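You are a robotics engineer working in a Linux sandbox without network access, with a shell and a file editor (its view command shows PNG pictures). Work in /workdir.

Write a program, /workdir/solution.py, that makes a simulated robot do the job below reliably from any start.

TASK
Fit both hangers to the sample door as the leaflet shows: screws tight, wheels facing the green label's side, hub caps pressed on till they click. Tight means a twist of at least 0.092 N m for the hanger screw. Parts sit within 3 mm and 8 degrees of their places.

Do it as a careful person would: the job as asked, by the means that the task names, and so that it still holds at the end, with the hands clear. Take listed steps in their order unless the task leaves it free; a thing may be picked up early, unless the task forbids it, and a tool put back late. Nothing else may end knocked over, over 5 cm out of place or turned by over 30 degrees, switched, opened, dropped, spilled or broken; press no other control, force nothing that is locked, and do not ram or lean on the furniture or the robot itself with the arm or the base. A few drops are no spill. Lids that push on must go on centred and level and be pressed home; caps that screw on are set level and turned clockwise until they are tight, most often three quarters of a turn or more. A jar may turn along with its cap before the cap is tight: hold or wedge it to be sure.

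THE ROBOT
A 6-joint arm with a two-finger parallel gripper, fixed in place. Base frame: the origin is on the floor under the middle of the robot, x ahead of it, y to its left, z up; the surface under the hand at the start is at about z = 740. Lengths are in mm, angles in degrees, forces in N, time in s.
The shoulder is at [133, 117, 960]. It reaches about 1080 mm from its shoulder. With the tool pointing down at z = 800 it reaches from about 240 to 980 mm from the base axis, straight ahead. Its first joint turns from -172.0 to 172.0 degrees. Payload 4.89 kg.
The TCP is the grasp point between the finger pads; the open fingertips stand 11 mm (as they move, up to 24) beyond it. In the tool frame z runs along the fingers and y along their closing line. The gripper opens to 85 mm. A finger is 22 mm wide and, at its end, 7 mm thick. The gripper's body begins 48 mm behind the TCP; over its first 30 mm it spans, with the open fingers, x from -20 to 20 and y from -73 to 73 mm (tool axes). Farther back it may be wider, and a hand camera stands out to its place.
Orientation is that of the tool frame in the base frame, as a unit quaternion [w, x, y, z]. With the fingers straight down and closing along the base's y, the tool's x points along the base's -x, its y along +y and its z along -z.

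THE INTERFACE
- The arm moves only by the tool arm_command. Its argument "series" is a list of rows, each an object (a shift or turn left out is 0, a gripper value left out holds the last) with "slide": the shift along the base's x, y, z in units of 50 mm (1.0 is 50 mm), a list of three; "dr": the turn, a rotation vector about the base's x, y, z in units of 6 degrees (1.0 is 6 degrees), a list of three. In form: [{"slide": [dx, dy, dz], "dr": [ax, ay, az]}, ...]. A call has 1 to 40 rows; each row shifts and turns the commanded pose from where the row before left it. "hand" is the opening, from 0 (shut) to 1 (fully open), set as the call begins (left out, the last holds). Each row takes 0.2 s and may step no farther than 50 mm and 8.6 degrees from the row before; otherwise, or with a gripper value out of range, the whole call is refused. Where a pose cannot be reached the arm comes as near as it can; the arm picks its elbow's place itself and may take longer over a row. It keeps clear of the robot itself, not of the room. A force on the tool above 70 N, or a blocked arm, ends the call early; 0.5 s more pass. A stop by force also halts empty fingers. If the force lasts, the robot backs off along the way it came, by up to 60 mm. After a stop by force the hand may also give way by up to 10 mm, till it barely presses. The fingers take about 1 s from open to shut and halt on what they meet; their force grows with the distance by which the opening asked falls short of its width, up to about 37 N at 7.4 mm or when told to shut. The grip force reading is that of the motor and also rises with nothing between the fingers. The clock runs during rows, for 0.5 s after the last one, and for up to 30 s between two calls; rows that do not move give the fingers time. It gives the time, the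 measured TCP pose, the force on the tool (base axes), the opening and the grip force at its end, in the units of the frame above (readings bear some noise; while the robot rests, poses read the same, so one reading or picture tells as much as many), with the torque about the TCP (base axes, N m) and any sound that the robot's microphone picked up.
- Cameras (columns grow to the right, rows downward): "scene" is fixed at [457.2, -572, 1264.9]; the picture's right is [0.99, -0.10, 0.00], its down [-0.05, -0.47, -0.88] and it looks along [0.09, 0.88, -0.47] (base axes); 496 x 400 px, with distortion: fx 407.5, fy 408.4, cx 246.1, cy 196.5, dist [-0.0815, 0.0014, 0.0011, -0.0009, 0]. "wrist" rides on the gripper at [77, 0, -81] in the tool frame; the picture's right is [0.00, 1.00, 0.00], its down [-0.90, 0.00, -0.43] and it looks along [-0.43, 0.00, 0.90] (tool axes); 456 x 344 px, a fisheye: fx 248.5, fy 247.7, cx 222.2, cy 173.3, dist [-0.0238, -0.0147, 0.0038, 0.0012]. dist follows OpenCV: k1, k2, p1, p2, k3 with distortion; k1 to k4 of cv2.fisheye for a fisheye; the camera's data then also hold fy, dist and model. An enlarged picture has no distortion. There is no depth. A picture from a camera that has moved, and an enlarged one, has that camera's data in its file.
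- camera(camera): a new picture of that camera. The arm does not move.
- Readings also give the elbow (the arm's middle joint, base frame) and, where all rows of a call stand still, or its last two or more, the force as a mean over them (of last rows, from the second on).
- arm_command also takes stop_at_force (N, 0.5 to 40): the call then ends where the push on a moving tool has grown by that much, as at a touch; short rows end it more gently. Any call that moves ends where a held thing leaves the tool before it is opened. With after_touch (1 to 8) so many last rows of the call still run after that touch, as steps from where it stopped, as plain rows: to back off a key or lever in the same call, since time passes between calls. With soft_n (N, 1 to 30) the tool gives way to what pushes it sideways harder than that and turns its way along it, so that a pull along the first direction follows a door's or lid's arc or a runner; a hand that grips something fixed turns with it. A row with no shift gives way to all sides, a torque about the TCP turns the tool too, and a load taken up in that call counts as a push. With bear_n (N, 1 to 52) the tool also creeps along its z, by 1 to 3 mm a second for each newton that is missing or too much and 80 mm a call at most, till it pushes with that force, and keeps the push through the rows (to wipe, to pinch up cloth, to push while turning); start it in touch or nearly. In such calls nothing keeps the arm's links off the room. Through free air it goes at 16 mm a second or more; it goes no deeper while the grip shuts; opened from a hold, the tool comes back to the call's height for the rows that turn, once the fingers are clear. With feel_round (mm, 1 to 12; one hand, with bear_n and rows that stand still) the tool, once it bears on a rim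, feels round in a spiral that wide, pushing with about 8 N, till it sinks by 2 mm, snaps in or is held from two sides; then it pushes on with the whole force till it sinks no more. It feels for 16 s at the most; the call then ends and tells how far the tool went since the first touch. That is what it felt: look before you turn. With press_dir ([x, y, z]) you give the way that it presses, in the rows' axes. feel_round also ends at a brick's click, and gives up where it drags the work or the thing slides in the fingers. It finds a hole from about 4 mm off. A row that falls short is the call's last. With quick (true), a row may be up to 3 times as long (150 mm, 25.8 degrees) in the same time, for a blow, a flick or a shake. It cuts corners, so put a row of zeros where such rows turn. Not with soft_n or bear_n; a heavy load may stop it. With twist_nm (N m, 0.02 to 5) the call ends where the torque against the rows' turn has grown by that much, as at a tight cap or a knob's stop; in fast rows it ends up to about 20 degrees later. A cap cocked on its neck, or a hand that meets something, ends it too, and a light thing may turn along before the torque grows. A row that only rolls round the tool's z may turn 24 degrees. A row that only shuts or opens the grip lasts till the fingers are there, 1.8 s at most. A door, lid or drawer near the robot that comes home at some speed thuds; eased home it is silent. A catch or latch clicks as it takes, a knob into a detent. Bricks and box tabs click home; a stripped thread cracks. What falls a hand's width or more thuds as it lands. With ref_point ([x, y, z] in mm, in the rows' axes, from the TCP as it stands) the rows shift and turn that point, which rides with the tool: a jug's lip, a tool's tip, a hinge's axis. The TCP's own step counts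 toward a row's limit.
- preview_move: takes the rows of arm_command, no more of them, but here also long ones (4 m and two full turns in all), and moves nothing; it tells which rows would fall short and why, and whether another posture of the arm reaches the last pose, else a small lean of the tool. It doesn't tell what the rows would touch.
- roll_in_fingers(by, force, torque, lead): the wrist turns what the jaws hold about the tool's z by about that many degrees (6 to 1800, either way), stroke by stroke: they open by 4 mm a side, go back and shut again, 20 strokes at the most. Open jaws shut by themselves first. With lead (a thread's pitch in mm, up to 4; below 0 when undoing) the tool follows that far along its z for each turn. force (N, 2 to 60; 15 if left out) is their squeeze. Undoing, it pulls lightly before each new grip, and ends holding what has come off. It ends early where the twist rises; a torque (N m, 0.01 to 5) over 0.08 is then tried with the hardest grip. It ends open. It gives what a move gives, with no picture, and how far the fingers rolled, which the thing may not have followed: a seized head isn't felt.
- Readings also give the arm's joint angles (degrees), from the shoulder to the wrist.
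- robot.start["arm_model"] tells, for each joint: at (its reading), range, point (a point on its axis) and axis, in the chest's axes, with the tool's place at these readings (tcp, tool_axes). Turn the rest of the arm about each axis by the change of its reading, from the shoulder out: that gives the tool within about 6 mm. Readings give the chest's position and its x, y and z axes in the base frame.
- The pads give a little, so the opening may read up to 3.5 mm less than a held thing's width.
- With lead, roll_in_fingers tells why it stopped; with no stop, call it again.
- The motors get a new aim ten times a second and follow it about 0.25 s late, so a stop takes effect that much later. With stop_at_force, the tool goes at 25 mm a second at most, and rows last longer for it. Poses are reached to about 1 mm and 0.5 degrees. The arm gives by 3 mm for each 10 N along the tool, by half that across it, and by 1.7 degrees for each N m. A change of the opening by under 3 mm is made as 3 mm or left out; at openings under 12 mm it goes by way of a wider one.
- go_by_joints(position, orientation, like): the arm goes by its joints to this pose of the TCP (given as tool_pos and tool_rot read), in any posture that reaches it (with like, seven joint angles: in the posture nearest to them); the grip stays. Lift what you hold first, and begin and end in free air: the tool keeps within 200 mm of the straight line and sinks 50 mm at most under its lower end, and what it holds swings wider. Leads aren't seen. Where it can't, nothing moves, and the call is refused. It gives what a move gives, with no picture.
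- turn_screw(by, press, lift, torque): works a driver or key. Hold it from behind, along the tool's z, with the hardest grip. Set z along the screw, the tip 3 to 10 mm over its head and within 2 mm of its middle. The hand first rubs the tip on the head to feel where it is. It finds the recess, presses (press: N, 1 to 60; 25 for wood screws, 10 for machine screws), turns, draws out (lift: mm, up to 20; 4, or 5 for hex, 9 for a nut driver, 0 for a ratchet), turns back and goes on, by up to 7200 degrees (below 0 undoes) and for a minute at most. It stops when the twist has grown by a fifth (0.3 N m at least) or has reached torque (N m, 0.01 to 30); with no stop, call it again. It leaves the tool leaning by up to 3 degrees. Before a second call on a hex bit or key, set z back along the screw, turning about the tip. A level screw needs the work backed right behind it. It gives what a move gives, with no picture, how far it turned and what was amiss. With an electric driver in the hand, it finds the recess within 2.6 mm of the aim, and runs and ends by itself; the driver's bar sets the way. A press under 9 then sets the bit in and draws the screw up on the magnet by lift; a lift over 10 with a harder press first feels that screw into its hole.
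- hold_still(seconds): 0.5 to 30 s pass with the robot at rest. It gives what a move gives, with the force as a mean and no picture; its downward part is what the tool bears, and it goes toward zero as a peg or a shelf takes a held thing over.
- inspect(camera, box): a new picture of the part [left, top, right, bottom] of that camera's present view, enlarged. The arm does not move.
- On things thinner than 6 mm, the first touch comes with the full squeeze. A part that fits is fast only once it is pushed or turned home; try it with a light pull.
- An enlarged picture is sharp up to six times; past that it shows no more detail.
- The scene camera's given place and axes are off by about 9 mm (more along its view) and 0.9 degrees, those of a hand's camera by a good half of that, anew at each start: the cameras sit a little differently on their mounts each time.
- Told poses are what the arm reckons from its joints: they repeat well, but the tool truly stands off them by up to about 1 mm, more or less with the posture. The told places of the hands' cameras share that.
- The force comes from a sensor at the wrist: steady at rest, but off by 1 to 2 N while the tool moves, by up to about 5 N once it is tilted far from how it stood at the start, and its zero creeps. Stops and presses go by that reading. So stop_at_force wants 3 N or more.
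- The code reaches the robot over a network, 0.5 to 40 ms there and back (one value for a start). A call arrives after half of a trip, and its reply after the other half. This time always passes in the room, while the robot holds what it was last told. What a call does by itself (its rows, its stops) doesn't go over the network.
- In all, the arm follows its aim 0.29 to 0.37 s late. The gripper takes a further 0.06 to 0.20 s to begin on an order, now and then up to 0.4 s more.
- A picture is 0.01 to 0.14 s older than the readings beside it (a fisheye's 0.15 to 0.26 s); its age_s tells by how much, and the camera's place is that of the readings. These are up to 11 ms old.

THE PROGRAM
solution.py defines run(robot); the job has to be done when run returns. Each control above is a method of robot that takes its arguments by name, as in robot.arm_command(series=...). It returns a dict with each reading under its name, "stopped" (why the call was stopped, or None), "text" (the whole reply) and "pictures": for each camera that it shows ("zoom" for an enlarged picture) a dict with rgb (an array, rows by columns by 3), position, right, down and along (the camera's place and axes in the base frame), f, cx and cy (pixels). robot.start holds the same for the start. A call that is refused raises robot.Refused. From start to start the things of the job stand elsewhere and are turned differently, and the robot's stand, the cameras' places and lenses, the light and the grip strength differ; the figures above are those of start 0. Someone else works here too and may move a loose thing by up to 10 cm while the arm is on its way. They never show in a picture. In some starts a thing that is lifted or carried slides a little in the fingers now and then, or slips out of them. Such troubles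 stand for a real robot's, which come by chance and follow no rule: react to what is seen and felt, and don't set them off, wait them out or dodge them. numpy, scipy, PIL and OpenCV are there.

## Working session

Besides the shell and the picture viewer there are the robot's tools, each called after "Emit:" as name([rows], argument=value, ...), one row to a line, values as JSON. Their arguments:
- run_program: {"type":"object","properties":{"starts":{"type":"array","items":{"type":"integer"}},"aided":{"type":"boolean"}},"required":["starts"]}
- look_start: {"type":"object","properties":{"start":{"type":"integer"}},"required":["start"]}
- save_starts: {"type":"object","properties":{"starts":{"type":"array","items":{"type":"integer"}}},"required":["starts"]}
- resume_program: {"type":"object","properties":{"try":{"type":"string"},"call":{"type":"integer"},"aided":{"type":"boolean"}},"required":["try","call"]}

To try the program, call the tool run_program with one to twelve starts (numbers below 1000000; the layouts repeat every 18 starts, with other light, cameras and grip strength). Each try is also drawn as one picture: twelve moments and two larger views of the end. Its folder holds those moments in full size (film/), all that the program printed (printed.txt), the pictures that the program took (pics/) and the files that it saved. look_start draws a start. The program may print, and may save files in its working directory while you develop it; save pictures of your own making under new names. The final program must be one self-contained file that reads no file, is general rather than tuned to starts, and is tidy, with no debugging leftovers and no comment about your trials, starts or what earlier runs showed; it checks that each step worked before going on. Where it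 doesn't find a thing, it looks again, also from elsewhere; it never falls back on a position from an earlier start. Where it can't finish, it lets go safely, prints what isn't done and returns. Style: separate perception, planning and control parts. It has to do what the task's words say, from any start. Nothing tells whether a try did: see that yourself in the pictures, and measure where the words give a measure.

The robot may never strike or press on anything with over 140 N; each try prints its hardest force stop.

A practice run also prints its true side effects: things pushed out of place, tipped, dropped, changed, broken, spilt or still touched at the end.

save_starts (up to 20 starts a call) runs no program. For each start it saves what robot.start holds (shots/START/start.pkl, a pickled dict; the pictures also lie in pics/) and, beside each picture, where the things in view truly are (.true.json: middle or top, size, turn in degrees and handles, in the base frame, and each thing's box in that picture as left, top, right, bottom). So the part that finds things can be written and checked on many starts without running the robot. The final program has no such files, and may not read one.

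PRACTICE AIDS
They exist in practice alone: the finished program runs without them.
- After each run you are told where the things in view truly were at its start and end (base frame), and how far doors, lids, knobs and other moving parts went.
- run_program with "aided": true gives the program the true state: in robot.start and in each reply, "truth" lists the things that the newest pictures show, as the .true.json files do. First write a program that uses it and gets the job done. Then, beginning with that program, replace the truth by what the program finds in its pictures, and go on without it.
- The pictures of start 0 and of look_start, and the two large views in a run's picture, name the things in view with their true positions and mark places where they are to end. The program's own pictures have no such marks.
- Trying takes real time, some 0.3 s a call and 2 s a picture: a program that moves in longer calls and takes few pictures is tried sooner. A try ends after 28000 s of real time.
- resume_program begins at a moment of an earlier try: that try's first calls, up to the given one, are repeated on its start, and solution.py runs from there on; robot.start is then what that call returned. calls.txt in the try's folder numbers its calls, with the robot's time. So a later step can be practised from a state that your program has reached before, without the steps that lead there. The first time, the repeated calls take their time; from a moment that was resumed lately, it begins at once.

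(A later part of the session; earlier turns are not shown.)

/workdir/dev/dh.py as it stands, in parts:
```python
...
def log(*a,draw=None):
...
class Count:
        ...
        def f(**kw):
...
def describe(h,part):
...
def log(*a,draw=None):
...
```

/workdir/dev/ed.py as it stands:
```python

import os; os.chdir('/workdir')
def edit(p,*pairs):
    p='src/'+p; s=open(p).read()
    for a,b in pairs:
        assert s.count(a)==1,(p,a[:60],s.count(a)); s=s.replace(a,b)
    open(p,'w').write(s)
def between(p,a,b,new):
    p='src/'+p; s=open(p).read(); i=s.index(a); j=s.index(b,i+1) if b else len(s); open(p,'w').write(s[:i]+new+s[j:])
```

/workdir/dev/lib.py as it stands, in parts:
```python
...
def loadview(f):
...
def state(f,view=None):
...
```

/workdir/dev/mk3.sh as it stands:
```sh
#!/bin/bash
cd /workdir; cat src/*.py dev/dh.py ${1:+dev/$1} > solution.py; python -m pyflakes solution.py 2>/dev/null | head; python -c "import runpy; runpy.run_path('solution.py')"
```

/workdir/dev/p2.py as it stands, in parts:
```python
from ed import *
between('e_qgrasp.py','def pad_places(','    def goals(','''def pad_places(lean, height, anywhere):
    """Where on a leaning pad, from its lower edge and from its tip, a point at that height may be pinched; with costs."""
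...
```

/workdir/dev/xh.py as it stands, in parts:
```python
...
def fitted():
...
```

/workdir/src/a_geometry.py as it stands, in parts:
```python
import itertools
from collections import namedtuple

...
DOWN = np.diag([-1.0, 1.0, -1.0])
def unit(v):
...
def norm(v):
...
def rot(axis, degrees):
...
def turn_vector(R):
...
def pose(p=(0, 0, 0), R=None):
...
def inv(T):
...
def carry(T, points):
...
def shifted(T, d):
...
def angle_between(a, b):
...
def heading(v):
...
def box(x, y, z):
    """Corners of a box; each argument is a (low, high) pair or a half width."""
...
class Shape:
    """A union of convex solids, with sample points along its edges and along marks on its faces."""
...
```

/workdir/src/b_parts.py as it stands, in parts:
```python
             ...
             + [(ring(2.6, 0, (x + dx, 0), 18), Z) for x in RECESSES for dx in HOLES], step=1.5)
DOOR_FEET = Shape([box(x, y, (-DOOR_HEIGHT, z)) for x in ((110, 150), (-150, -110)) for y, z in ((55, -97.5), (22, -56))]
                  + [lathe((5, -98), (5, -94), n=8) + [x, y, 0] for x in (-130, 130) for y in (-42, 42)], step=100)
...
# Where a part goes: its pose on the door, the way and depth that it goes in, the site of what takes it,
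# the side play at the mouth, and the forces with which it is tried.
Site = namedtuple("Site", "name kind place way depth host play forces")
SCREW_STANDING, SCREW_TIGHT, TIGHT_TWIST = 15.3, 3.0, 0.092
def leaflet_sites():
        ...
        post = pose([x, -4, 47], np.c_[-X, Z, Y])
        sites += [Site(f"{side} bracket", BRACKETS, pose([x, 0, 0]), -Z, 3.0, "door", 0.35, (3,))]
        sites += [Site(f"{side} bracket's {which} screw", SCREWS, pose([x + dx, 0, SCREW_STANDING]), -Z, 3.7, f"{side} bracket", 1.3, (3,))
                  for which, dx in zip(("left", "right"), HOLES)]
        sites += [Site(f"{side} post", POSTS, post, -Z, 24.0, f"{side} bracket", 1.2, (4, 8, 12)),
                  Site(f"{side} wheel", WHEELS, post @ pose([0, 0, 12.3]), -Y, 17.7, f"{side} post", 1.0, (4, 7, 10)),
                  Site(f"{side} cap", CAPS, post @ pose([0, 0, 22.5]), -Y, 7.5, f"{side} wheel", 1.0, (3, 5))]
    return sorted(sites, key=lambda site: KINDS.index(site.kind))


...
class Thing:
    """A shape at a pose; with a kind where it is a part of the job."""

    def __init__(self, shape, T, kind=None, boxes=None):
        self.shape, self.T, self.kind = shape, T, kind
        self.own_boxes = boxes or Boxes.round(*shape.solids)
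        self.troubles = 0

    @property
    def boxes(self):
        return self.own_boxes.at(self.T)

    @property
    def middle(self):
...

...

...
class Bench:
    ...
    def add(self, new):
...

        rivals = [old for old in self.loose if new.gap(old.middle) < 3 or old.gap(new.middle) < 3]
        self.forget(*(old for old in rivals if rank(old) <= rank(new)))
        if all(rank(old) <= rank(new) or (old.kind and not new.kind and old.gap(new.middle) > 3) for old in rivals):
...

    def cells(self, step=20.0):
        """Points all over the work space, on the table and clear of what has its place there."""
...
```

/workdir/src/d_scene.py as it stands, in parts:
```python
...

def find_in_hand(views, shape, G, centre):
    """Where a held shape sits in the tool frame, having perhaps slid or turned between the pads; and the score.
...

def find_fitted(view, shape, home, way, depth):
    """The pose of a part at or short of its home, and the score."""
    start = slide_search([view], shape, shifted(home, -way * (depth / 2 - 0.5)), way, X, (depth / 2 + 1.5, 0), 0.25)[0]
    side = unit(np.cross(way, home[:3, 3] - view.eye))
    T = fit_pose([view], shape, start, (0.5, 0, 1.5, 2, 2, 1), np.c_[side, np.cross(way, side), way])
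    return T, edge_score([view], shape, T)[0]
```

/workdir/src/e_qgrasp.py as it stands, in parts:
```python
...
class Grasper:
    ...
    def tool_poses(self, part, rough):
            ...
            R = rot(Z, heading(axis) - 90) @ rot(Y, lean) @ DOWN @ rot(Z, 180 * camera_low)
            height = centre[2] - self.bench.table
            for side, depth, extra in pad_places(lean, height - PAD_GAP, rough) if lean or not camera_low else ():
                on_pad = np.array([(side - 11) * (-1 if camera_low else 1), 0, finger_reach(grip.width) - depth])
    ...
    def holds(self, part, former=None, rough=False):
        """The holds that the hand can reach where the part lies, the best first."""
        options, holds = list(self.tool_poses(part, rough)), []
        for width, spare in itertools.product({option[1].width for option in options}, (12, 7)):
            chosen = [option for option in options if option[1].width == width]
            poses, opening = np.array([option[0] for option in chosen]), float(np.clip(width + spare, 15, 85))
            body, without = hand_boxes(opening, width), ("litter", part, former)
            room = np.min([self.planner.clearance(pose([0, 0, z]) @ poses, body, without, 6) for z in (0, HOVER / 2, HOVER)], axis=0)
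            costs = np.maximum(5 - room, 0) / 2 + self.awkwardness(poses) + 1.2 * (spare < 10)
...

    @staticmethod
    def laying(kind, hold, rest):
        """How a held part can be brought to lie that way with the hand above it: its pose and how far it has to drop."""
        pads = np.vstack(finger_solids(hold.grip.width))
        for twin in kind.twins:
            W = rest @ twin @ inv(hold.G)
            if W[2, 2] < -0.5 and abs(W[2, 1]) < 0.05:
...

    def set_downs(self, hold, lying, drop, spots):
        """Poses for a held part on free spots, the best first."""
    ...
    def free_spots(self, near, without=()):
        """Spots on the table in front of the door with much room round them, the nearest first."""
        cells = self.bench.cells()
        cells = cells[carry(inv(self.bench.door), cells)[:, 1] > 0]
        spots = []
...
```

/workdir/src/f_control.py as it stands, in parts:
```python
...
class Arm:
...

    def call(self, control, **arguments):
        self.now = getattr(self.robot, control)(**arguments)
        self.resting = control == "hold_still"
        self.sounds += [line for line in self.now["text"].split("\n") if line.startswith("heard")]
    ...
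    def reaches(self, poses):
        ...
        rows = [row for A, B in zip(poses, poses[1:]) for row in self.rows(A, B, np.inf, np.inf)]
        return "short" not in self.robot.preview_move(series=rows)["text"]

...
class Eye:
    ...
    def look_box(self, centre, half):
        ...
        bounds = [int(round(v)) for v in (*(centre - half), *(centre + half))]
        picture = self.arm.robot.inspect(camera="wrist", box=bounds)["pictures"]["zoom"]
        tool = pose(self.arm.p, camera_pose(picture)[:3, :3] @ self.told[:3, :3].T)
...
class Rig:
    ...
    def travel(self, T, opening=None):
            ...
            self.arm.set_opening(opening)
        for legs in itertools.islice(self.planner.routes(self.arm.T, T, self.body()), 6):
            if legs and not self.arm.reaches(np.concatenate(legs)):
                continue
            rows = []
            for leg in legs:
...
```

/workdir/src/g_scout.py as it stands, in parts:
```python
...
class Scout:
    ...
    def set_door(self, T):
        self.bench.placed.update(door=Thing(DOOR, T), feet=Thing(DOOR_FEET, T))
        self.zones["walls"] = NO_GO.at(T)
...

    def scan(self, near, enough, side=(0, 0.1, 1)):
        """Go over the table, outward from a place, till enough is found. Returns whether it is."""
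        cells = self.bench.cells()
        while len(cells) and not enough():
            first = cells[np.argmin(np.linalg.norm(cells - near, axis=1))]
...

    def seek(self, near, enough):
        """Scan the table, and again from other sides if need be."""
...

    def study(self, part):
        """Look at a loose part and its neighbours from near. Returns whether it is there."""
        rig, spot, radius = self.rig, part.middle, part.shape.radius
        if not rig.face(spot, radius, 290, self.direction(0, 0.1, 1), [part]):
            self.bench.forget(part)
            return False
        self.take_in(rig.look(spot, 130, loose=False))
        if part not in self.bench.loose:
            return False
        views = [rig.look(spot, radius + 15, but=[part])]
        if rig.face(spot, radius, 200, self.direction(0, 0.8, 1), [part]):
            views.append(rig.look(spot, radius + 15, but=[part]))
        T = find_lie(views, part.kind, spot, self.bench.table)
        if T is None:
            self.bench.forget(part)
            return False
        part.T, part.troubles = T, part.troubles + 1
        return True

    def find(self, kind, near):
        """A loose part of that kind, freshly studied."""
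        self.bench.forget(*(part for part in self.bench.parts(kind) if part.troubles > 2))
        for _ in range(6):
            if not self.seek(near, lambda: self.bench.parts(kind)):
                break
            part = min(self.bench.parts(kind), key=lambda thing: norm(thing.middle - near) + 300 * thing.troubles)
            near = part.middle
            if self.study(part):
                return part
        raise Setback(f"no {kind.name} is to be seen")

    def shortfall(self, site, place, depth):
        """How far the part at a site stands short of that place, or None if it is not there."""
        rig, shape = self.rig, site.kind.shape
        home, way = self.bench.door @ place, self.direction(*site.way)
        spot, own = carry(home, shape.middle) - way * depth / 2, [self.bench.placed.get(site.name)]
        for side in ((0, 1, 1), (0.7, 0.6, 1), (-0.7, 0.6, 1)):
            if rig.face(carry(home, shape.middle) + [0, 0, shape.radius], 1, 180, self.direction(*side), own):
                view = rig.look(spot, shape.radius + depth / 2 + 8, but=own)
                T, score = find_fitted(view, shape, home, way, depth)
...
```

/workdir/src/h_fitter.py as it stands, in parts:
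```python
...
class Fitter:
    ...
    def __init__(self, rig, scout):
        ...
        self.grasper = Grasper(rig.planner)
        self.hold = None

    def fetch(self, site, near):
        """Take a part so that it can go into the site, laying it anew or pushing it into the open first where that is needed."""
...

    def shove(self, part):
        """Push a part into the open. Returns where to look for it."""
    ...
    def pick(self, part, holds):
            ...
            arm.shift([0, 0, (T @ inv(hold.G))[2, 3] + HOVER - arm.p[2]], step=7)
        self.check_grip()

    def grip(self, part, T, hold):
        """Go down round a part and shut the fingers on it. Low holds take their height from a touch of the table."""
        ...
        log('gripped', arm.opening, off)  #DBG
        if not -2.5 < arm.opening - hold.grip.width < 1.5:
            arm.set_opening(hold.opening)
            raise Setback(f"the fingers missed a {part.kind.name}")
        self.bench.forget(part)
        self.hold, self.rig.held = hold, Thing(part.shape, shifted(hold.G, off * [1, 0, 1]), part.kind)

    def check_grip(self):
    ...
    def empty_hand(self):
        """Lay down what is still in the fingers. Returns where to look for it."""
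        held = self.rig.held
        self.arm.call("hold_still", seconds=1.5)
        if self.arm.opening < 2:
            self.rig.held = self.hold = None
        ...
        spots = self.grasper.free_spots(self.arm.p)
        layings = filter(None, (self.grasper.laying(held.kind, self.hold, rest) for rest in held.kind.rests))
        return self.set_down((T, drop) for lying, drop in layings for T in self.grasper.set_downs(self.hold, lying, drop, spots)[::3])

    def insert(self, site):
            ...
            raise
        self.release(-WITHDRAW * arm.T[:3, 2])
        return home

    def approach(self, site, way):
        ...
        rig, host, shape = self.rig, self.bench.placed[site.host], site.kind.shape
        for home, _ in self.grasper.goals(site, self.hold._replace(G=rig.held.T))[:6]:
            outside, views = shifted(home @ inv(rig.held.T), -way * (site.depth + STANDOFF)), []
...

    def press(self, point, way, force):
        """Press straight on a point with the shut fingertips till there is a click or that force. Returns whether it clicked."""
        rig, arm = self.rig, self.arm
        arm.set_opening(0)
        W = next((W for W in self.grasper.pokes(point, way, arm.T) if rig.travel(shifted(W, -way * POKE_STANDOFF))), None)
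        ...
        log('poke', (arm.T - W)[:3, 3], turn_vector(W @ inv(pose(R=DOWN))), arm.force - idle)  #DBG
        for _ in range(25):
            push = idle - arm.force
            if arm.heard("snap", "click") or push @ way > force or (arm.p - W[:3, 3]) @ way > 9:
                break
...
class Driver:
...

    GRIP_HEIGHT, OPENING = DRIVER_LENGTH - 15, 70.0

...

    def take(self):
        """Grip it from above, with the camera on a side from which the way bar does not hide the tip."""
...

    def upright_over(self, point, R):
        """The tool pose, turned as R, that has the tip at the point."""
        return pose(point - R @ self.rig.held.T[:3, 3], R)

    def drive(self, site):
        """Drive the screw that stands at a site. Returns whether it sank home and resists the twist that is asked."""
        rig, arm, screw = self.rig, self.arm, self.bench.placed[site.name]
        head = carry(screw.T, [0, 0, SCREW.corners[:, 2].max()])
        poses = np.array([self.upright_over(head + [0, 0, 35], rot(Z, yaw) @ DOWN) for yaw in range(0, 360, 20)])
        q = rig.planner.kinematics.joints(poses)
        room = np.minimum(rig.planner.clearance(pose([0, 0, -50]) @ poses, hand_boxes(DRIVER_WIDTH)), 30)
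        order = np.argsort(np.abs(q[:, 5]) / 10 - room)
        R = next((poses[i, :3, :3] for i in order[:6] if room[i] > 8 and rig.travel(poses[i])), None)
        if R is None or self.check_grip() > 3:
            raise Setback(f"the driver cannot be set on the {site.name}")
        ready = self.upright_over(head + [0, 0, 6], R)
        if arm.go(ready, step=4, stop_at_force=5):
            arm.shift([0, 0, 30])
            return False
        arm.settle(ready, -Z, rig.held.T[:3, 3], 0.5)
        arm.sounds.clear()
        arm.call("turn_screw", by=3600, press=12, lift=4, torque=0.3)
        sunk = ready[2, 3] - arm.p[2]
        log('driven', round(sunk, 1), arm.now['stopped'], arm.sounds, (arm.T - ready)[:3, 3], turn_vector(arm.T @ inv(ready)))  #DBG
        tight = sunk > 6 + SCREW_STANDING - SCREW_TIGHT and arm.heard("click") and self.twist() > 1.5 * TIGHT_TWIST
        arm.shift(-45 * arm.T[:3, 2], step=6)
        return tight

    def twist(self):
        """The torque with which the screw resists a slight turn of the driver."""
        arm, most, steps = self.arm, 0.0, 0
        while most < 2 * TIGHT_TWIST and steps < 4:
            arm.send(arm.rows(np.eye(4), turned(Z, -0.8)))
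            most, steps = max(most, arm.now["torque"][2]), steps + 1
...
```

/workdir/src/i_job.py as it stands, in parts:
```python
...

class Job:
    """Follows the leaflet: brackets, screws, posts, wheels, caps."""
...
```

```bash
cd /workdir; grep -H " check .*post" runs/044_*/log.txt | cut -c10-130
```

```text
start1/log.txt:[735] check left post 0.55 short -0.06 [-0.07 -0.07 -0.11] [-0.33 -0.22 -0.42]
start10/log.txt:[613] check left post 0.56 short 0.3 [-0.07  0.11  0.3 ] [-0.02 -0.24  0.05]
start10/log.txt:[656] check right post 0.61 short 0.33 [-0.13  0.06  0.29] [-0.27 -0.43 -0.32]
start11/log.txt:[663] check left post 0.64 short 0.25 [-0.12  0.42  0.24] [-0.05 -0.4  -0.14]
start11/log.txt:[735] check right post 0.64 short 0.58 [-0.03 -0.47  0.58] [-0.   -0.13  0.2 ]
start3/log.txt:[590] check left post 0.62 short 0.64 [-0.02  0.52  0.54] [-0.57 -0.08 -0.15]
start3/log.txt:[671] check right post 0.38 short 8.64 [-0.51  0.75  8.4 ] [ 1.26 -1.66  1.05]
start3/log.txt:[675] check right post 0.62 short 0.45 [0.23 0.77 0.33] [-0.68 -0.93  0.16]
start6/log.txt:[616] check left post 0.63 short 0.56 [-0.01 -0.41  0.54] [-0.11 -0.05  0.4 ]
start6/log.txt:[662] check right post 0.61 short 0.33 [-0.   -0.08  0.29] [-0.27 -0.01  0.14]
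start7/log.txt:[628] check left post 0.59 short 0.87 [-0.14  0.17  0.82] [ 0.31 -0.47  0.25]
start7/log.txt:[675] check right post 0.36 short 8.15 [-0.14  0.76  7.97] [ 1.07 -0.48  1.5 ]
start7/log.txt:[679] check right post 0.63 short 0.04 [ 0.21  0.67 -0.07] [-0.64 -0.72  0.16]
start8/log.txt:[708] check left post 0.56 short 0.68 [-0.05  0.14  0.67] [ 0.04 -0.17 -0.06]
start8/log.txt:[2079] check right post 0.63 short 0.47 [-0.15  0.55  0.44] [ 0.14 -0.49  0.21]
```

```bash
cd /workdir/dev; python mont.py 4 400 ../runs/044_start3/o0671.jpg ../runs/044_start3/o0675.jpg ../runs/044_start7/o0675.jpg ../runs/044_start7/o0679.jpg
```

```text
(no output)
```

View /tmp/a.png

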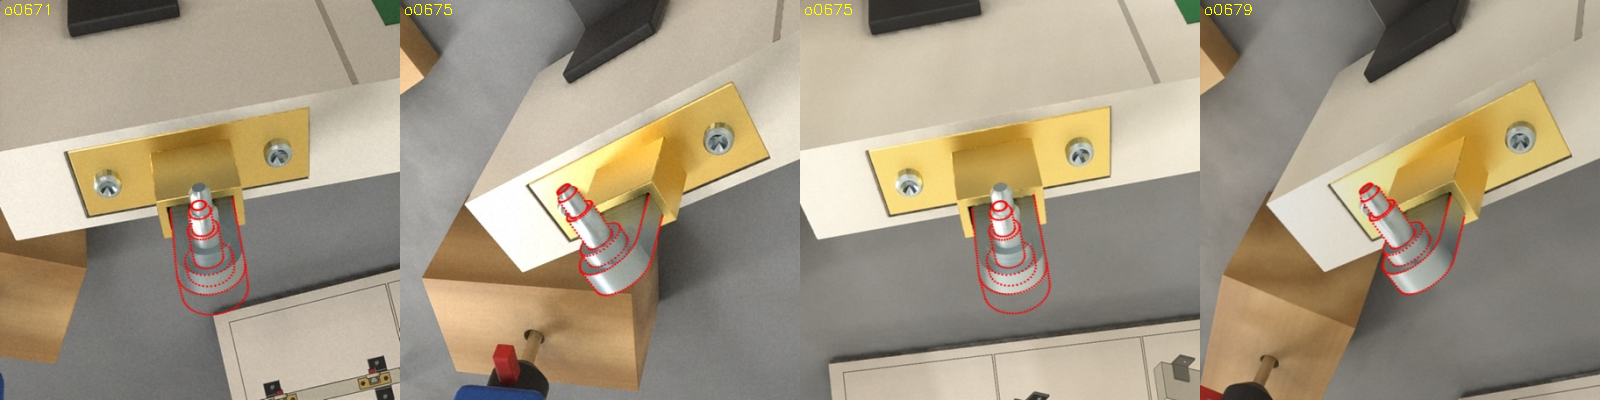

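```bash
cd /workdir/dev; cat > p3.py <<'E'
from ed import *
edit('a_geometry.py',('from collections import namedtuple','from collections import Counter, namedtuple'))
edit('b_parts.py',
('''# the side play at the mouth, and the forces with which it is tried.
Site = namedtuple("Site", "name kind place way depth host play forces")''','''# the side play at the mouth, the forces with which it is tried, and how far short of its place it may be seen.
Site = namedtuple("Site", "name kind place way depth host play forces leeway")'''),
('"door", 0.35, (3,))]','"door", 0.35, (3,), 2.2)]'),
('bracket", 1.3, (3,))','bracket", 1.3, (3,), 2.0)'),
('1.2, (4, 8, 12)),','1.2, (4, 8, 12), 2.2),'),
('1.0, (4, 7, 10)),','1.0, (4, 7, 10), 3.8),'),
('1.0, (3, 5))]','1.0, (3, 5), 2.4)]'),
('''    """A shape at a pose; with a kind where it is a part of the job."""

    def __init__(self, shape, T, kind=None, boxes=None):
        self.shape, self.T, self.kind = shape, T, kind
''','''    """A shape at a pose; with a kind where it is a part of the job, and astray where that rests on something else."""

    def __init__(self, shape, T, kind=None, boxes=None, astray=False):
        self.shape, self.T, self.kind, self.astray = shape, T, kind, astray
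'''),
('''DOOR_FEET = Shape(''','''DOOR_BOXES = Boxes.round(box(180, 17.5, (-96, 2.4)))
DOOR_FEET = Shape('''),
('''        rivals = [old for old in self.loose if new.gap(old.middle) < 3 or old.gap(new.middle) < 3]
''','''        rivals = [old for old in self.loose if (new.gap(old.middle) < 3 or old.gap(new.middle) < 3) and not new.astray]
'''),
('''    def cells(self''','''    def over_table(self, points):
        return bool((carry(inv(self.door), points)[:, 1] < WORK_SPACE[:, 1].max()).all())

    def cells(self'''))
between('d_scene.py','def find_in_hand(','def find_in_hand(views, shape, G','') if 0 else None
edit('d_scene.py',('''def find_in_hand(''','''def find_astray(views, kind, place, reach):
    """The pose of a part that rests on or against something near a place, or None. The first view is from above."""
    shape, found = kind.shape, []
    for rest in kind.rests[:1] if kind is SCREWS else kind.rests:
        for T in lies(views[0], kind, rest, place, reach):
            T = fit_pose(views[:1], shape, T, (3, 3, 0, 0, 0, 8))
            ray = unit(views[0].eye - carry(T, shape.middle))
            T = slide_search(views[1:], shape, shifted(T, 10 * ray), ray, X, (13, 0), 1)[0]
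            T = fit_pose(views, shape, T, (3, 3, 3, 10, 10, 8), reaches=(3, 3, 2, 1.2, 0.7, 0.4))
            scores, lengths = zip(*(edge_score([view], shape, T) for view in views))
            found.append((min(scores) * min(1.0, min(lengths) / (4.5 * shape.radius)), T))
    score, T = max(found, key=lambda f: f[0])
    log('astray', kind.name, place[:3, 3].round(), round(score, 2), carry(T, shape.middle), T[2, :3], draw=(views[1], shape, T))  #DBG
    return T if score > 0.5 else None


def find_in_hand('''))
between('d_scene.py','def find_fitted(',None,'''def find_fitted(view, shape, home, way, depth):
    """The pose of a part at or short of its home, and the score."""
    side, fits = unit(np.cross(way, home[:3, 3] - view.eye)), []
    for short in np.arange(0, depth + 2, 4):
        start = slide_search([view], shape, shifted(home, -way * short), way, X, (2.5, 0), 0.25)[0]
        T = fit_pose([view], shape, start, (0.5, 0, 1.5, 2, 2, 1), np.c_[side, np.cross(way, side), way])
        fits.append((T, edge_score([view], shape, T)[0]))
    return max(fits, key=lambda fit: fit[1])
''')
edit('e_qgrasp.py',
('height = centre[2] - self.bench.table\n','height = centre[2] - part.bottom\n'),
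('''        options, holds = list(self.tool_poses(part, rough)), []
''','''        options, holds = list(self.tool_poses(part, rough)), []
        beneath = [thing for thing in self.bench.loose if part.astray and thing.gap(part.middle) < 3]
'''),
('("litter", part, former)\n','("litter", part, former, *beneath)\n'),
('''    def set_downs(''','''    @staticmethod
    def as_it_lies(part):
        """A part's pose with its middle over the origin and its lowest point at that height."""
        return shifted(part.T, -np.r_[part.middle[:2], part.bottom])

    def set_downs('''),
('''        cells = self.bench.cells()
        cells = cells[carry''','''        cells = self.bench.cells()
        cells = cells[carry'''))
edit('f_control.py',
('''        for legs in itertools.islice(self.planner.routes(self.arm.T, T, self.body()), 6):
            if legs and not self.arm.reaches(np.concatenate(legs)):
                continue
''','''        for legs in itertools.islice(self.planner.routes(self.arm.T, T, self.body()), 10):
            poses = np.concatenate([[self.arm.T], *legs])
            if self.held and not self.bench.over_table(poses[:, :3, 3]) or legs and not self.arm.reaches(poses[1:]):
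                continue
'''))
edit('g_scout.py',('door=Thing(DOOR, T),','door=Thing(DOOR, T, boxes=DOOR_BOXES),'),
('''    def scan(self, near, enough, side=(0, 0.1, 1)):
        """Go over the table, outward from a place, till enough is found. Returns whether it is."""
        cells = self.bench.cells()
''','''    def scan(self, near, enough, reach=np.inf, side=(0, 0.1, 1)):
        """Go over the table, outward from a place, till enough is found. Returns whether it is."""
        cells = self.bench.cells()
        cells = cells[np.linalg.norm((cells - near)[:, :2], axis=1) < reach]
'''))
between('g_scout.py','    def seek(self','    def study(self','''    def close_views(self, spot, radius, but=()):
        """A view of a ball from above and, if there is room, one from the side."""
        views = []
        for distance, side in ((290, (0, 0.1, 1)), (200, (0, 0.8, 1))):
            if not self.rig.face(spot, radius, distance, self.direction(*side), but):
                break
            if not views:
                self.take_in(self.rig.look(spot, 130, loose=False))
            views.append(self.rig.look(spot, radius + 15, but=but))
        return views

    def scan_astray(self, kind, near, enough, reach=np.inf):
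        """Look for parts on the door and on or against other things, till enough is found. Returns whether it is."""
        door, table = self.bench.door, self.bench.table
        places = [(door @ pose([x, 0, 3]), (50, 20)) for x in (-135, -45, 45, 135)]
        places += [(door @ pose([x, y, -DOOR_HEIGHT]), (42, 36)) for x in (-130, 130) for y in (-50, 50)]
        places += [(self.bench.placed["block"].T @ pose([0, 0, BLOCK_HEIGHT]), (35, 52))]
        places += [(pose([*thing.middle[:2], table], rot(Z, heading(thing.T[:3, 0]))), np.ptp(thing.shape.corners, axis=0)[:2] / 2 + 10)
                   for thing in self.bench.loose if thing.kind is not kind]
        for place, halves in sorted(places, key=lambda pair: norm((pair[0][:3, 3] - near)[:2])):
            if enough() or norm((place[:3, 3] - near)[:2]) > reach:
                break
            spot = carry(place, [0, 0, 8])
            views = self.close_views(spot, max(halves) + kind.shape.radius / 2, self.bench.parts(None))
            T = find_astray(views, kind, place, np.minimum(halves, 70)) if len(views) > 1 and not enough() else None
            if T is not None and all(thing.gap(carry(T, kind.shape.middle)) > 0 for thing in self.bench.things if thing.kind):
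                self.bench.add(Thing(kind.shape, T, kind, astray=True))
        return enough()

    def seek(self, kind, near, count):
        """Search ever more widely till so many loose parts of a kind are known."""
        def enough():
            return len(self.bench.parts(kind)) >= count

        if self.scan(near, enough, 220) or self.scan_astray(kind, near, enough, 160) or self.scan(near, enough):
            return
        for side in ((0.45, 0.3, 1), (-0.45, -0.1, 1)):
            if self.scan_astray(kind, near, enough):
                return
            self.bench.forget(*self.bench.parts(None))
            if self.scan(near, enough, side=side):
                return

''')
between('g_scout.py','    def study(self',None,'''    def study(self, part):
        """Look at a loose part and its neighbours from near. Returns whether it is there."""
        views = self.close_views(part.middle, part.shape.radius, [part])
        T = find_lie(views, part.kind, part.middle, self.bench.table) if views and part in self.bench.loose else None
        if T is None:
            self.bench.forget(part)
            return False
        part.T, part.troubles = T, part.troubles + 1
        return True

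    def find(self, kind, near, count):
        """One of so many loose parts of a kind, freshly studied; one that has gone astray comes first."""
        self.bench.forget(*(part for part in self.bench.parts(kind) if part.astray or part.troubles > 3))
        for _ in range(6):
            self.seek(kind, near, count)
            parts = self.bench.parts(kind)
            if not parts:
                break
            part = min(parts, key=lambda thing: (not thing.astray, norm(thing.middle - near) + 300 * thing.troubles))
            near, count = part.middle, min(count, len(parts))
            if part.astray or self.study(part):
                return part
        raise Setback(f"no {kind.name} is to be seen")

    def shortfall(self, site, beyond=0.0):
        """How far the part at a site stands short of its place, or None if it is not there. It may have gone so far beyond."""
        rig, shape, shorts = self.rig, site.kind.shape, []
        home, way = self.bench.door @ site.place, self.direction(*site.way)
        middle, own = carry(home, shape.middle), [self.bench.placed.get(site.name)]
        for side in ((0, 1, 1), (0.7, 0.6, 1), (-0.7, 0.6, 1)):
            if rig.face(middle + [0, 0, shape.radius], 1, 180, self.direction(*side), own):
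                view = rig.look(middle - way * site.depth / 2, shape.radius + site.depth / 2 + 8, but=own)
                T, score = find_fitted(view, shape, shifted(home, way * beyond), way, site.depth + beyond)
                shorts += [((carry(home, shape.corners) - carry(T, shape.corners)) @ way).max()] * int(score > 0.42)
                log('check', site.name, round(score, 2), 'short', np.array(shorts), (T - home)[:3, 3], turn_vector(T @ inv(home)), draw=(view, shape, T))  #DBG
                if shorts and shorts[-1] < site.leeway:
                    break
        return min(shorts, default=None)
''')
between('h_fitter.py','        self.hold = None\n\n    def fetch','    def shove(','''        self.hold = self.lying = None

    def fetch(self, site, near, count):
        """Take one of so many parts so that it can go into the site, laying it anew first where that is needed."""
        for _ in range(6):
            part = self.scout.find(site.kind, near, count)
            holds = [] if part.astray else self.grasper.direct_holds(part, site)
            staging = None if part.astray or holds and holds[0].cost < FAIR_HOLD else self.grasper.staging(part, site)
            log('holds', part.kind.name, carry(inv(self.bench.door), part.middle).round(), len(holds), holds[:1] and describe(holds[0], part), 'staging', staging and (describe(staging[0], part), staging[1][:3, 3], staging[2]))  #DBG
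            if staging:
                self.pick(part, staging[:1])
                near = self.set_down([staging[1:]])
            elif holds:
                return self.pick(part, holds[:10])
            else:
                near = self.bring_out(part)
        raise Setback(f"a {site.kind.name} cannot be laid right")

    def bring_out(self, part):
        """Lift or push a part out of a tight place, by turns. Returns where to look for it."""
        holds = self.grasper.holds(part, rough=True)
        log('rough', len(holds), holds[:1] and describe(holds[0], part))  #DBG
        self.rescues += 1
        if not holds or self.rescues % 3 == 0 and self.grasper.shoves(part):
            return self.shove(part)
        self.pick(part, holds[:30:3])
        return self.empty_hand()

''')
edit('h_fitter.py',
('''        self.hold = self.lying = None
''','''        self.hold = self.lying = None
        self.rescues = 0
'''),
('''step=7)
        self.check_grip()
''','''step=7)
        if not hold.rough:
            self.check_grip()
'''),
('''        if not -2.5 < arm.opening - hold.grip.width < 1.5:
''','''        if not (arm.opening > 2 if hold.rough else -2.5 < arm.opening - hold.grip.width < 1.5):
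'''),
('''        self.hold, self.rig.held = hold, Thing(part.shape, shifted(hold.G, off * [1, 0, 1]), part.kind)
''','''        self.hold, self.lying = hold, self.grasper.as_it_lies(part)
        self.rig.held = Thing(part.shape, shifted(hold.G, off * [1, 0, 1]), part.kind)
'''),
('''        held = self.rig.held
        self.arm.call("hold_still", seconds=1.5)
''','''        self.arm.call("hold_still", seconds=1.5)
'''),
('''        layings = filter(None, (self.grasper.laying(held.kind, self.hold, rest) for rest in held.kind.rests))
        return self.set_down((T, drop) for lying, drop in layings for T in self.grasper.set_downs(self.hold, lying, drop, spots)[::3])
''','''        return self.set_down((T, 0) for T in self.grasper.set_downs(self.hold, self.lying, 0, spots)[::3])
'''),
('''        self.release(-WITHDRAW * arm.T[:3, 2])
        return home
''','''        self.release(-WITHDRAW * arm.T[:3, 2])
'''),
('self.hold._replace(G=rig.held.T))[:6]','self.hold._replace(G=rig.held.T), -1.5)[:6]'),
('''    def press(self, point, way, force):
        """Press straight on a point with the shut fingertips till there is a click or that force. Returns whether it clicked."""
        rig, arm = self.rig, self.arm
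''','''    def press(self, site, short, force):
        """Press on a part that stands short of its place with the shut fingertips, up to a force. Returns whether it clicked."""
        rig, arm, way = self.rig, self.arm, self.scout.direction(*site.way)
        point = carry(self.bench.door @ site.place, site.crown) - way * short
'''),
('''(arm.p - W[:3, 3]) @ way > 9:''','''(arm.p - W[:3, 3]) @ way > 9 + short:'''),
('''        for _ in range(25):
            push''','''        for _ in range(25 + int(short)):
            push'''),
('''DRIVER_LENGTH - 15, 70.0''','''DRIVER_LENGTH - 19, 70.0'''))
edit('b_parts.py',
('''the forces with which it is tried, and how far short of its place it may be seen.''','''the forces with which it is tried, how far short of its place it may be seen,
# and the point of it that is pressed if it stands shorter.'''),
('forces leeway"','forces leeway crown"'),
('(3,), 2.2)]','(3,), 2.2, (0, 0, 27))]'),('(3,), 2.0)','(3,), 2.0, None)'),('12), 2.2),','12), 2.2, (0, 9.5, 4)),'),('10), 3.8),','10), 3.8, (0, 8, 10)),'),('5), 2.4)]','5), 2.4, (0, 0, 11))]'))
between('h_fitter.py','    def upright_over(','    def twist(','''    def upright_over(self, point, R):
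        """The tool pose, turned as R, that has the tip at the point; leaning toward the robot where the reach needs that."""
        for lean in np.arange(0, 6, 0.5):
            leaning = rot(np.cross(point, Z), lean) @ R
            T = pose(point - leaning @ self.rig.held.T[:3, 3], leaning)
            if self.rig.planner.slack(T)[0] > 4:
                break
        return T

    def drive(self, site):
        """Drive the screw that stands at a site. Returns whether it sank home and resists the twist that is asked."""
        rig, arm = self.rig, self.arm
        head = carry(self.bench.door @ site.place, [0, 0, SCREW.corners[:, 2].max()])
        turns = [rot(Z, yaw) @ DOWN for yaw in range(0, 360, 20)]
        poses = np.array([self.upright_over(head + [0, 0, 30], R) for R in turns])
        room = np.minimum(rig.planner.clearance(pose([0, 0, -45]) @ poses, hand_boxes(DRIVER_WIDTH)), 30)
        order = np.argsort(np.abs(rig.planner.kinematics.joints(poses)[:, 5]) / 10 - room)
        R = next((turns[i] for i in order[:6] if room[i] > 8 and rig.travel(poses[i])), None)
        if R is None or self.check_grip() > 3:
            raise Setback(f"the driver cannot be set on the {site.name}")
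        ready, tight = self.upright_over(head + [0, 0, 6], R), False
        if not arm.go(ready, step=4, stop_at_force=5):
            arm.settle(ready, -Z, rig.held.T[:3, 3], 0.5)
            arm.sounds.clear()
            arm.call("turn_screw", by=3600, press=12, lift=4, torque=0.3)
            sunk = ready[2, 3] - arm.p[2]
            log('driven', round(sunk, 1), arm.now['stopped'], arm.sounds, (arm.T - ready)[:3, 3], turn_vector(arm.T @ inv(ready)), 'lean', round(angle_between(ready[:3, 2], -Z), 1))  #DBG
            tight = sunk > 6 + SCREW_STANDING - SCREW_TIGHT and arm.heard("click") and self.twist() > 1.5 * TIGHT_TWIST
            arm.shift([0, 0, max(sunk, 4)], step=6)
        arm.go(self.upright_over(head + [0, 0, 30], R), step=8)
        return tight

''')
between('i_job.py','class Job:',None,'''Step = namedtuple("Step", "name work site")
TRIES = 12


class Job:
    """Follows the leaflet: brackets, screws, posts, wheels, caps."""

    def __init__(self, robot):
        self.rig = Rig(robot)
        self.bench, self.scout = self.rig.bench, Scout(self.rig)
        self.fitter, self.driver = Fitter(self.rig, self.scout), Driver(self.rig, self.scout)
        self.sites, self.steps, self.done = leaflet_sites(), [], set()
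        for kind in KINDS:
            self.steps += [Step(f"fit the {site.name}", self.fit, site) for site in self.sites if site.kind is kind]
            self.steps += [Step(f"tighten the {site.name}", self.tighten, site) for site in self.sites if site.kind is kind is SCREWS]

    def to_do(self):
        return [step for step in self.steps if step.name not in self.done]

    def unfitted(self, kind):
        return sum(site.kind is kind and site.name not in self.bench.placed for site in self.sites)

    def look_round(self):
        self.scout.survey()
        self.scout.scan(self.bench.door[:3, 3], lambda: all(len(self.bench.parts(kind)) >= self.unfitted(kind) for kind in KINDS))

    def assemble(self):
        """Always work on the first step that is not known to be done."""
        tries = Counter()
        while self.to_do():
            step = self.to_do()[0]
            tries[step.name] += 1
            if tries[step.name] > TRIES:
                raise Setback(f"all tries to {step.name} failed")
            try:
                log('====', step.name)  #DBG
                step.work(step.site)
                self.done.add(step.name)
            except Setback as why:
                print(f"Setback: {why}.")
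                log('SETBACK', why, self.rig.arm.now['stopped'], self.rig.arm.sounds, 'at', carry(inv(self.bench.door), self.rig.arm.p).round())  #DBG
                self.doubt(step)

    def doubt(self, step):
        """After a setback, have what the step builds on looked at again, unless that is screwed down."""
        if step.work == self.tighten:
            self.done.discard(f"fit the {step.site.name}")
        elif step.site.kind in (WHEELS, CAPS):
            self.done.discard(f"fit the {step.site.host}")

    def clear_hand(self):
        """Put away what is held. Returns where that leaves a part, if it was one."""
        if self.driver.in_hand:
            self.driver.put_back()
        return self.fitter.empty_hand() if self.rig.held else None

    def fit(self, site):
        """Bring a part to a site, unless one may be there already, and see that it sits."""
        home, left_at = self.bench.door @ site.place, self.clear_hand()
        let_go_there = left_at is not None and norm(left_at - home[:3, 3]) < 70
        if site.name not in self.bench.placed and not let_go_there:
            self.fitter.fetch(site, home[:3, 3] if left_at is None else left_at, self.unfitted(site.kind))
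            self.fitter.insert(site)
        self.bench.placed[site.name] = Thing(site.kind.shape, home, site.kind)
        if not self.secure(site):
            del self.bench.placed[site.name]
            raise Setback(f"the {site.name} is not in its place")

    def secure(self, site):
        """Press a part home where it needs that. Returns whether it is seen to sit there."""
        is_cap, clicked = site.kind is CAPS, False
        for presses in range(4):
            short = self.scout.shortfall(site, (SCREW_STANDING - SCREW_TIGHT) * (site.kind is SCREWS))
            if short is None or short < site.leeway and (clicked or presses > 1 or not is_cap):
                return short is not None
            if site.crown:
                clicked |= self.fitter.press(site, short, 50 if is_cap else 10)
        return False

    def tighten(self, site):
        if not self.driver.in_hand:
            self.clear_hand()
            self.driver.take()
        if not self.driver.drive(site):
            raise Setback(f"the {site.name} did not get tight")
        self.bench.placed[site.name].T = shifted(self.bench.door @ site.place, [0, 0, SCREW_TIGHT - SCREW_STANDING])

    def leave(self):
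        """Put away what is still held and lift the hand clear."""
        self.clear_hand()
        if "door" in self.bench.placed:
            self.rig.face(self.bench.door[:3, 3], 1, 450, self.scout.direction(0, 0.6, 1))


def run(robot):
    job = Job(robot)
    for stage in (job.look_round, job.assemble):
        if not attempt(stage, robot):
            break
    attempt(job.leave, robot)
    missing = [step.name for step in job.to_do()]
    print("Not done: " + ", ".join(missing) + "." if missing else "Both hangers are fitted.")


def attempt(stage, robot, tries=3):
    """Run a stage, again if it is cut short. Returns whether it came to its end."""
    for _ in range(tries):
        try:
            stage()
            return True
        except (Setback, robot.Refused) as why:
            print(f"Stopped: {why}.")
            log('STOPPED', why)  #DBG
    return False
''')
edit('h_fitter.py',('''    def take(self):''','''    @property
    def in_hand(self):
        return bool(self.rig.held) and self.rig.held.shape is DRIVER

    def take(self):'''))
E
python p3.py; ./mk3.sh
```

```text
(no output)
```

```bash
cd /workdir/dev; cat > p4.py <<'E'
from ed import *
edit('f_control.py',
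('''    def call(self, control, **arguments):
        self.now = getattr(self.robot, control)(**arguments)
''','''    def ask(self, control, **arguments):
        try:
            return getattr(self.robot, control)(**arguments)
        except self.robot.Refused as why:
            raise Setback(f"the robot refused a call ({why})") from why

    def call(self, control, **arguments):
        self.now = self.ask(control, **arguments)
'''),
('self.robot.preview_move(series=rows)','self.ask("preview_move", series=rows)'),
('self.arm.robot.inspect(camera="wrist", box=bounds)','self.arm.ask("inspect", camera="wrist", box=bounds)'))
edit('i_job.py',
('''leaflet_sites(), [], set()
''','''leaflet_sites(), [], set()
        self.left_at = None
'''),
('''        """Put away what is held. Returns where that leaves a part, if it was one."""
        if self.driver.in_hand:
            self.driver.put_back()
        return self.fitter.empty_hand() if self.rig.held else None
''','''        """Put away what is held, and note where that leaves a part."""
        if self.driver.in_hand:
            self.driver.put_back()
        elif self.rig.held:
            self.left_at = self.fitter.empty_hand()
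'''),
('''        home, left_at = self.bench.door @ site.place, self.clear_hand()
        let_go_there = left_at is not None and norm(left_at - home[:3, 3]) < 70
        if site.name not in self.bench.placed and not let_go_there:
            self.fitter.fetch(site, home[:3, 3] if left_at is None else left_at, self.unfitted(site.kind))
            self.fitter.insert(site)
''','''        home = self.bench.door @ site.place
        self.clear_hand()
        if site.name not in self.bench.placed:
            near, self.left_at = self.left_at, None
            if near is None or norm(near - home[:3, 3]) > 70:
                self.fitter.fetch(site, home[:3, 3] if near is None else near, self.unfitted(site.kind))
                self.fitter.insert(site)
'''))
between('i_job.py','def run(robot):',None,'''def attempt(stage, tries):
    """Run a stage, again if it is cut short. Returns whether it came to its end."""
    for _ in range(tries):
        try:
            stage()
            return True
        except Setback as why:
            print(f"Stopped: {why}.")
            log('STOPPED', why)  #DBG
    return False


def run(robot):
    job = Job(robot)
    if attempt(job.look_round, 3):
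        attempt(job.assemble, 1)
    attempt(job.leave, 3)
    missing = [step.name for step in job.to_do()]
    print("Not done: " + ", ".join(missing) + "." if missing else "Both hangers are fitted.")
''')
E
python p4.py; ./mk3.sh; cat > t7.py <<'E'
from lib import *
import re
# scores of find_fitted on empty sites and on filled ones
res={}
for d in sorted(glob.glob('../runs/044_start*')):
    L=open(d+'/log.txt').read().split('\n'); S=sorted(glob.glob(d+'/s*.pkl')); job=state(S[0]); b=job.bench; sites=job.sites
    got=[]
    def test(v,site,tag):
        home=b.door@site.place; way=job.scout.direction(*site.way); beyond=12.3*(site.kind is SCREWS)
        v.blockers=hand_blockers(v.d['op'],v.tool)+[(DOOR,b.door,-.5)]+[(s.kind.shape,b.door@s.place@pose([0,0,-12.3*(s.kind is SCREWS and site.kind is not SCREWS)]),-.5) for s in got if s is not site]
        if not v.inside(v.pixels(carry(home,site.kind.shape.middle)),20): return
        T,sc=find_fitted(v,site.kind.shape,shifted(home,way*beyond),way,site.depth+beyond)
        short=((carry(home,site.kind.shape.corners)-carry(T,site.kind.shape.corners))@way).max()
        res.setdefault((site.kind.name,tag),[]).append((sc,short,edge_score([v],site.kind.shape,T)[1]))
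    for l in L:
        m=re.match(r'\[(\d+)\] check (.*?) [\d.]+ short',l)
        if m:
            site=[s for s in sites if s.name==m[2]][0]; v=loadview(f'{d}/v{int(m[1]):04d}.pkl'); test(v,site,'there')
            if not any(s is site for s in got): got.append(site)
            for s in sites:
                if s.host==site.name and not any(s is g for g in got): test(v,s,'empty')
    for f in sorted(glob.glob(d+'/v*.pkl')):
        if 20<int(f[-8:-4])<55:
            got=[]; v=loadview(f)
            for s in sites[:2]:
                if norm(v.eye-carry(b.door,s.place[:3,3]))<210: test(v,s,'empty')
for k,v in sorted(res.items()):
    v=np.array(v); print(k,len(v),'score',np.percentile(v[:,0],[0,10,50,90,100]),'short',np.percentile(v[:,1],[0,50,100]),'len',np.percentile(v[:,2],[0,50,100]).round())
E
python t7.py
```

```text
('bracket', 'empty') 78 score [0.12 0.2  0.3  0.38 0.43] short [-3.44  4.42 14.05] len [152. 419. 514.]
('bracket', 'there') 20 score [0.75 0.76 0.8  0.86 0.87] short [-0.87  0.45  1.52] len [166. 394. 396.]
('cap', 'empty') 12 score [0.16 0.16 0.18 0.2  0.22] short [-3.67  8.88  9.35] len [ 81. 104. 104.]
('cap', 'there') 11 score [0.74 0.76 0.77 0.79 0.8 ] short [0.24 1.2  1.59] len [108. 108. 110.]
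('post', 'empty') 20 score [0.13 0.14 0.17 0.21 0.25] short [ 2.28  3.77 24.22] len [233. 236. 266.]
('post', 'there') 15 score [0.55 0.56 0.62 0.64 0.65] short [-0.07  0.52  0.91] len [211. 231. 232.]
('screw', 'empty') 40 score [0.2  0.22 0.24 0.76 0.86] short [-16.22  -2.85   2.31] len [17. 68. 82.]
('screw', 'there') 37 score [0.63 0.66 0.71 0.73 0.74] short [-0.92 -0.01  0.6 ] len [69. 72. 73.]
('wheel', 'empty') 15 score [0.15 0.15 0.16 0.18 0.2 ] short [ 0.83  1.83 15.09] len [215. 232. 238.]
('wheel', 'there') 12 score [0.56 0.56 0.62 0.66 0.66] short [1.37 2.2  2.69] len [229. 235. 236.]
```

```bash
cd /workdir/dev; cat > p5.py <<'E'
from ed import *
edit('d_scene.py',('''        fits.append((T, edge_score([view], shape, T)[0]))
    return max(fits''','''        score, length = edge_score([view], shape, T)
        fits.append((T, score * ((T - home)[:3, 3] @ way < 2 and length > 3 * shape.radius)))
    return max(fits'''))
edit('g_scout.py',('int(score > 0.42)','int(score > 0.47)'))
E
python p5.py; cat >> t7.py <<'E'
# tight screws, seen in the post checks
out=[]
for d in sorted(glob.glob('../runs/044_start*')):
    L=open(d+'/log.txt').read().split('\n'); job=state(sorted(glob.glob(d+'/s*.pkl'))[0]); b=job.bench
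    for l in L:
        m=re.match(r'\[(\d+)\] check (\w+) post',l)
        if m:
            v=loadview(f'{d}/v{int(m[1]):04d}.pkl'); got=job.sites[:2]; res={}
            for s in job.sites[2:6]:
                if s.name.startswith(m[2]): test(v,s,'tight')
            out+=res.get(('screw','tight'),[])
print(np.percentile(out,[0,10,50,100],axis=0))
E
python t7.py | grep -v -E "cap|wheel|post"
```

```text
('bracket', 'empty') 78 score [0.09 0.19 0.3  0.38 0.43] short [-1.33  4.52 14.05] len [152. 430. 514.]
('bracket', 'there') 20 score [0.75 0.76 0.8  0.86 0.87] short [-0.87  0.45  1.52] len [166. 394. 396.]
('screw', 'empty') 40 score [0.2  0.22 0.23 0.25 0.26] short [-13.54  -2.47   2.39] len [48. 69. 82.]
('screw', 'there') 37 score [0.63 0.66 0.71 0.73 0.74] short [-0.92 -0.01  0.6 ] len [69. 72. 73.]
[[  0.45 -12.96  49.77]
 [  0.72 -12.41  60.59]
 [  0.77 -12.1   61.69]
 [  0.82 -11.9   63.1 ]]
```

```bash
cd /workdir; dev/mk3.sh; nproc
```

```text
2
```

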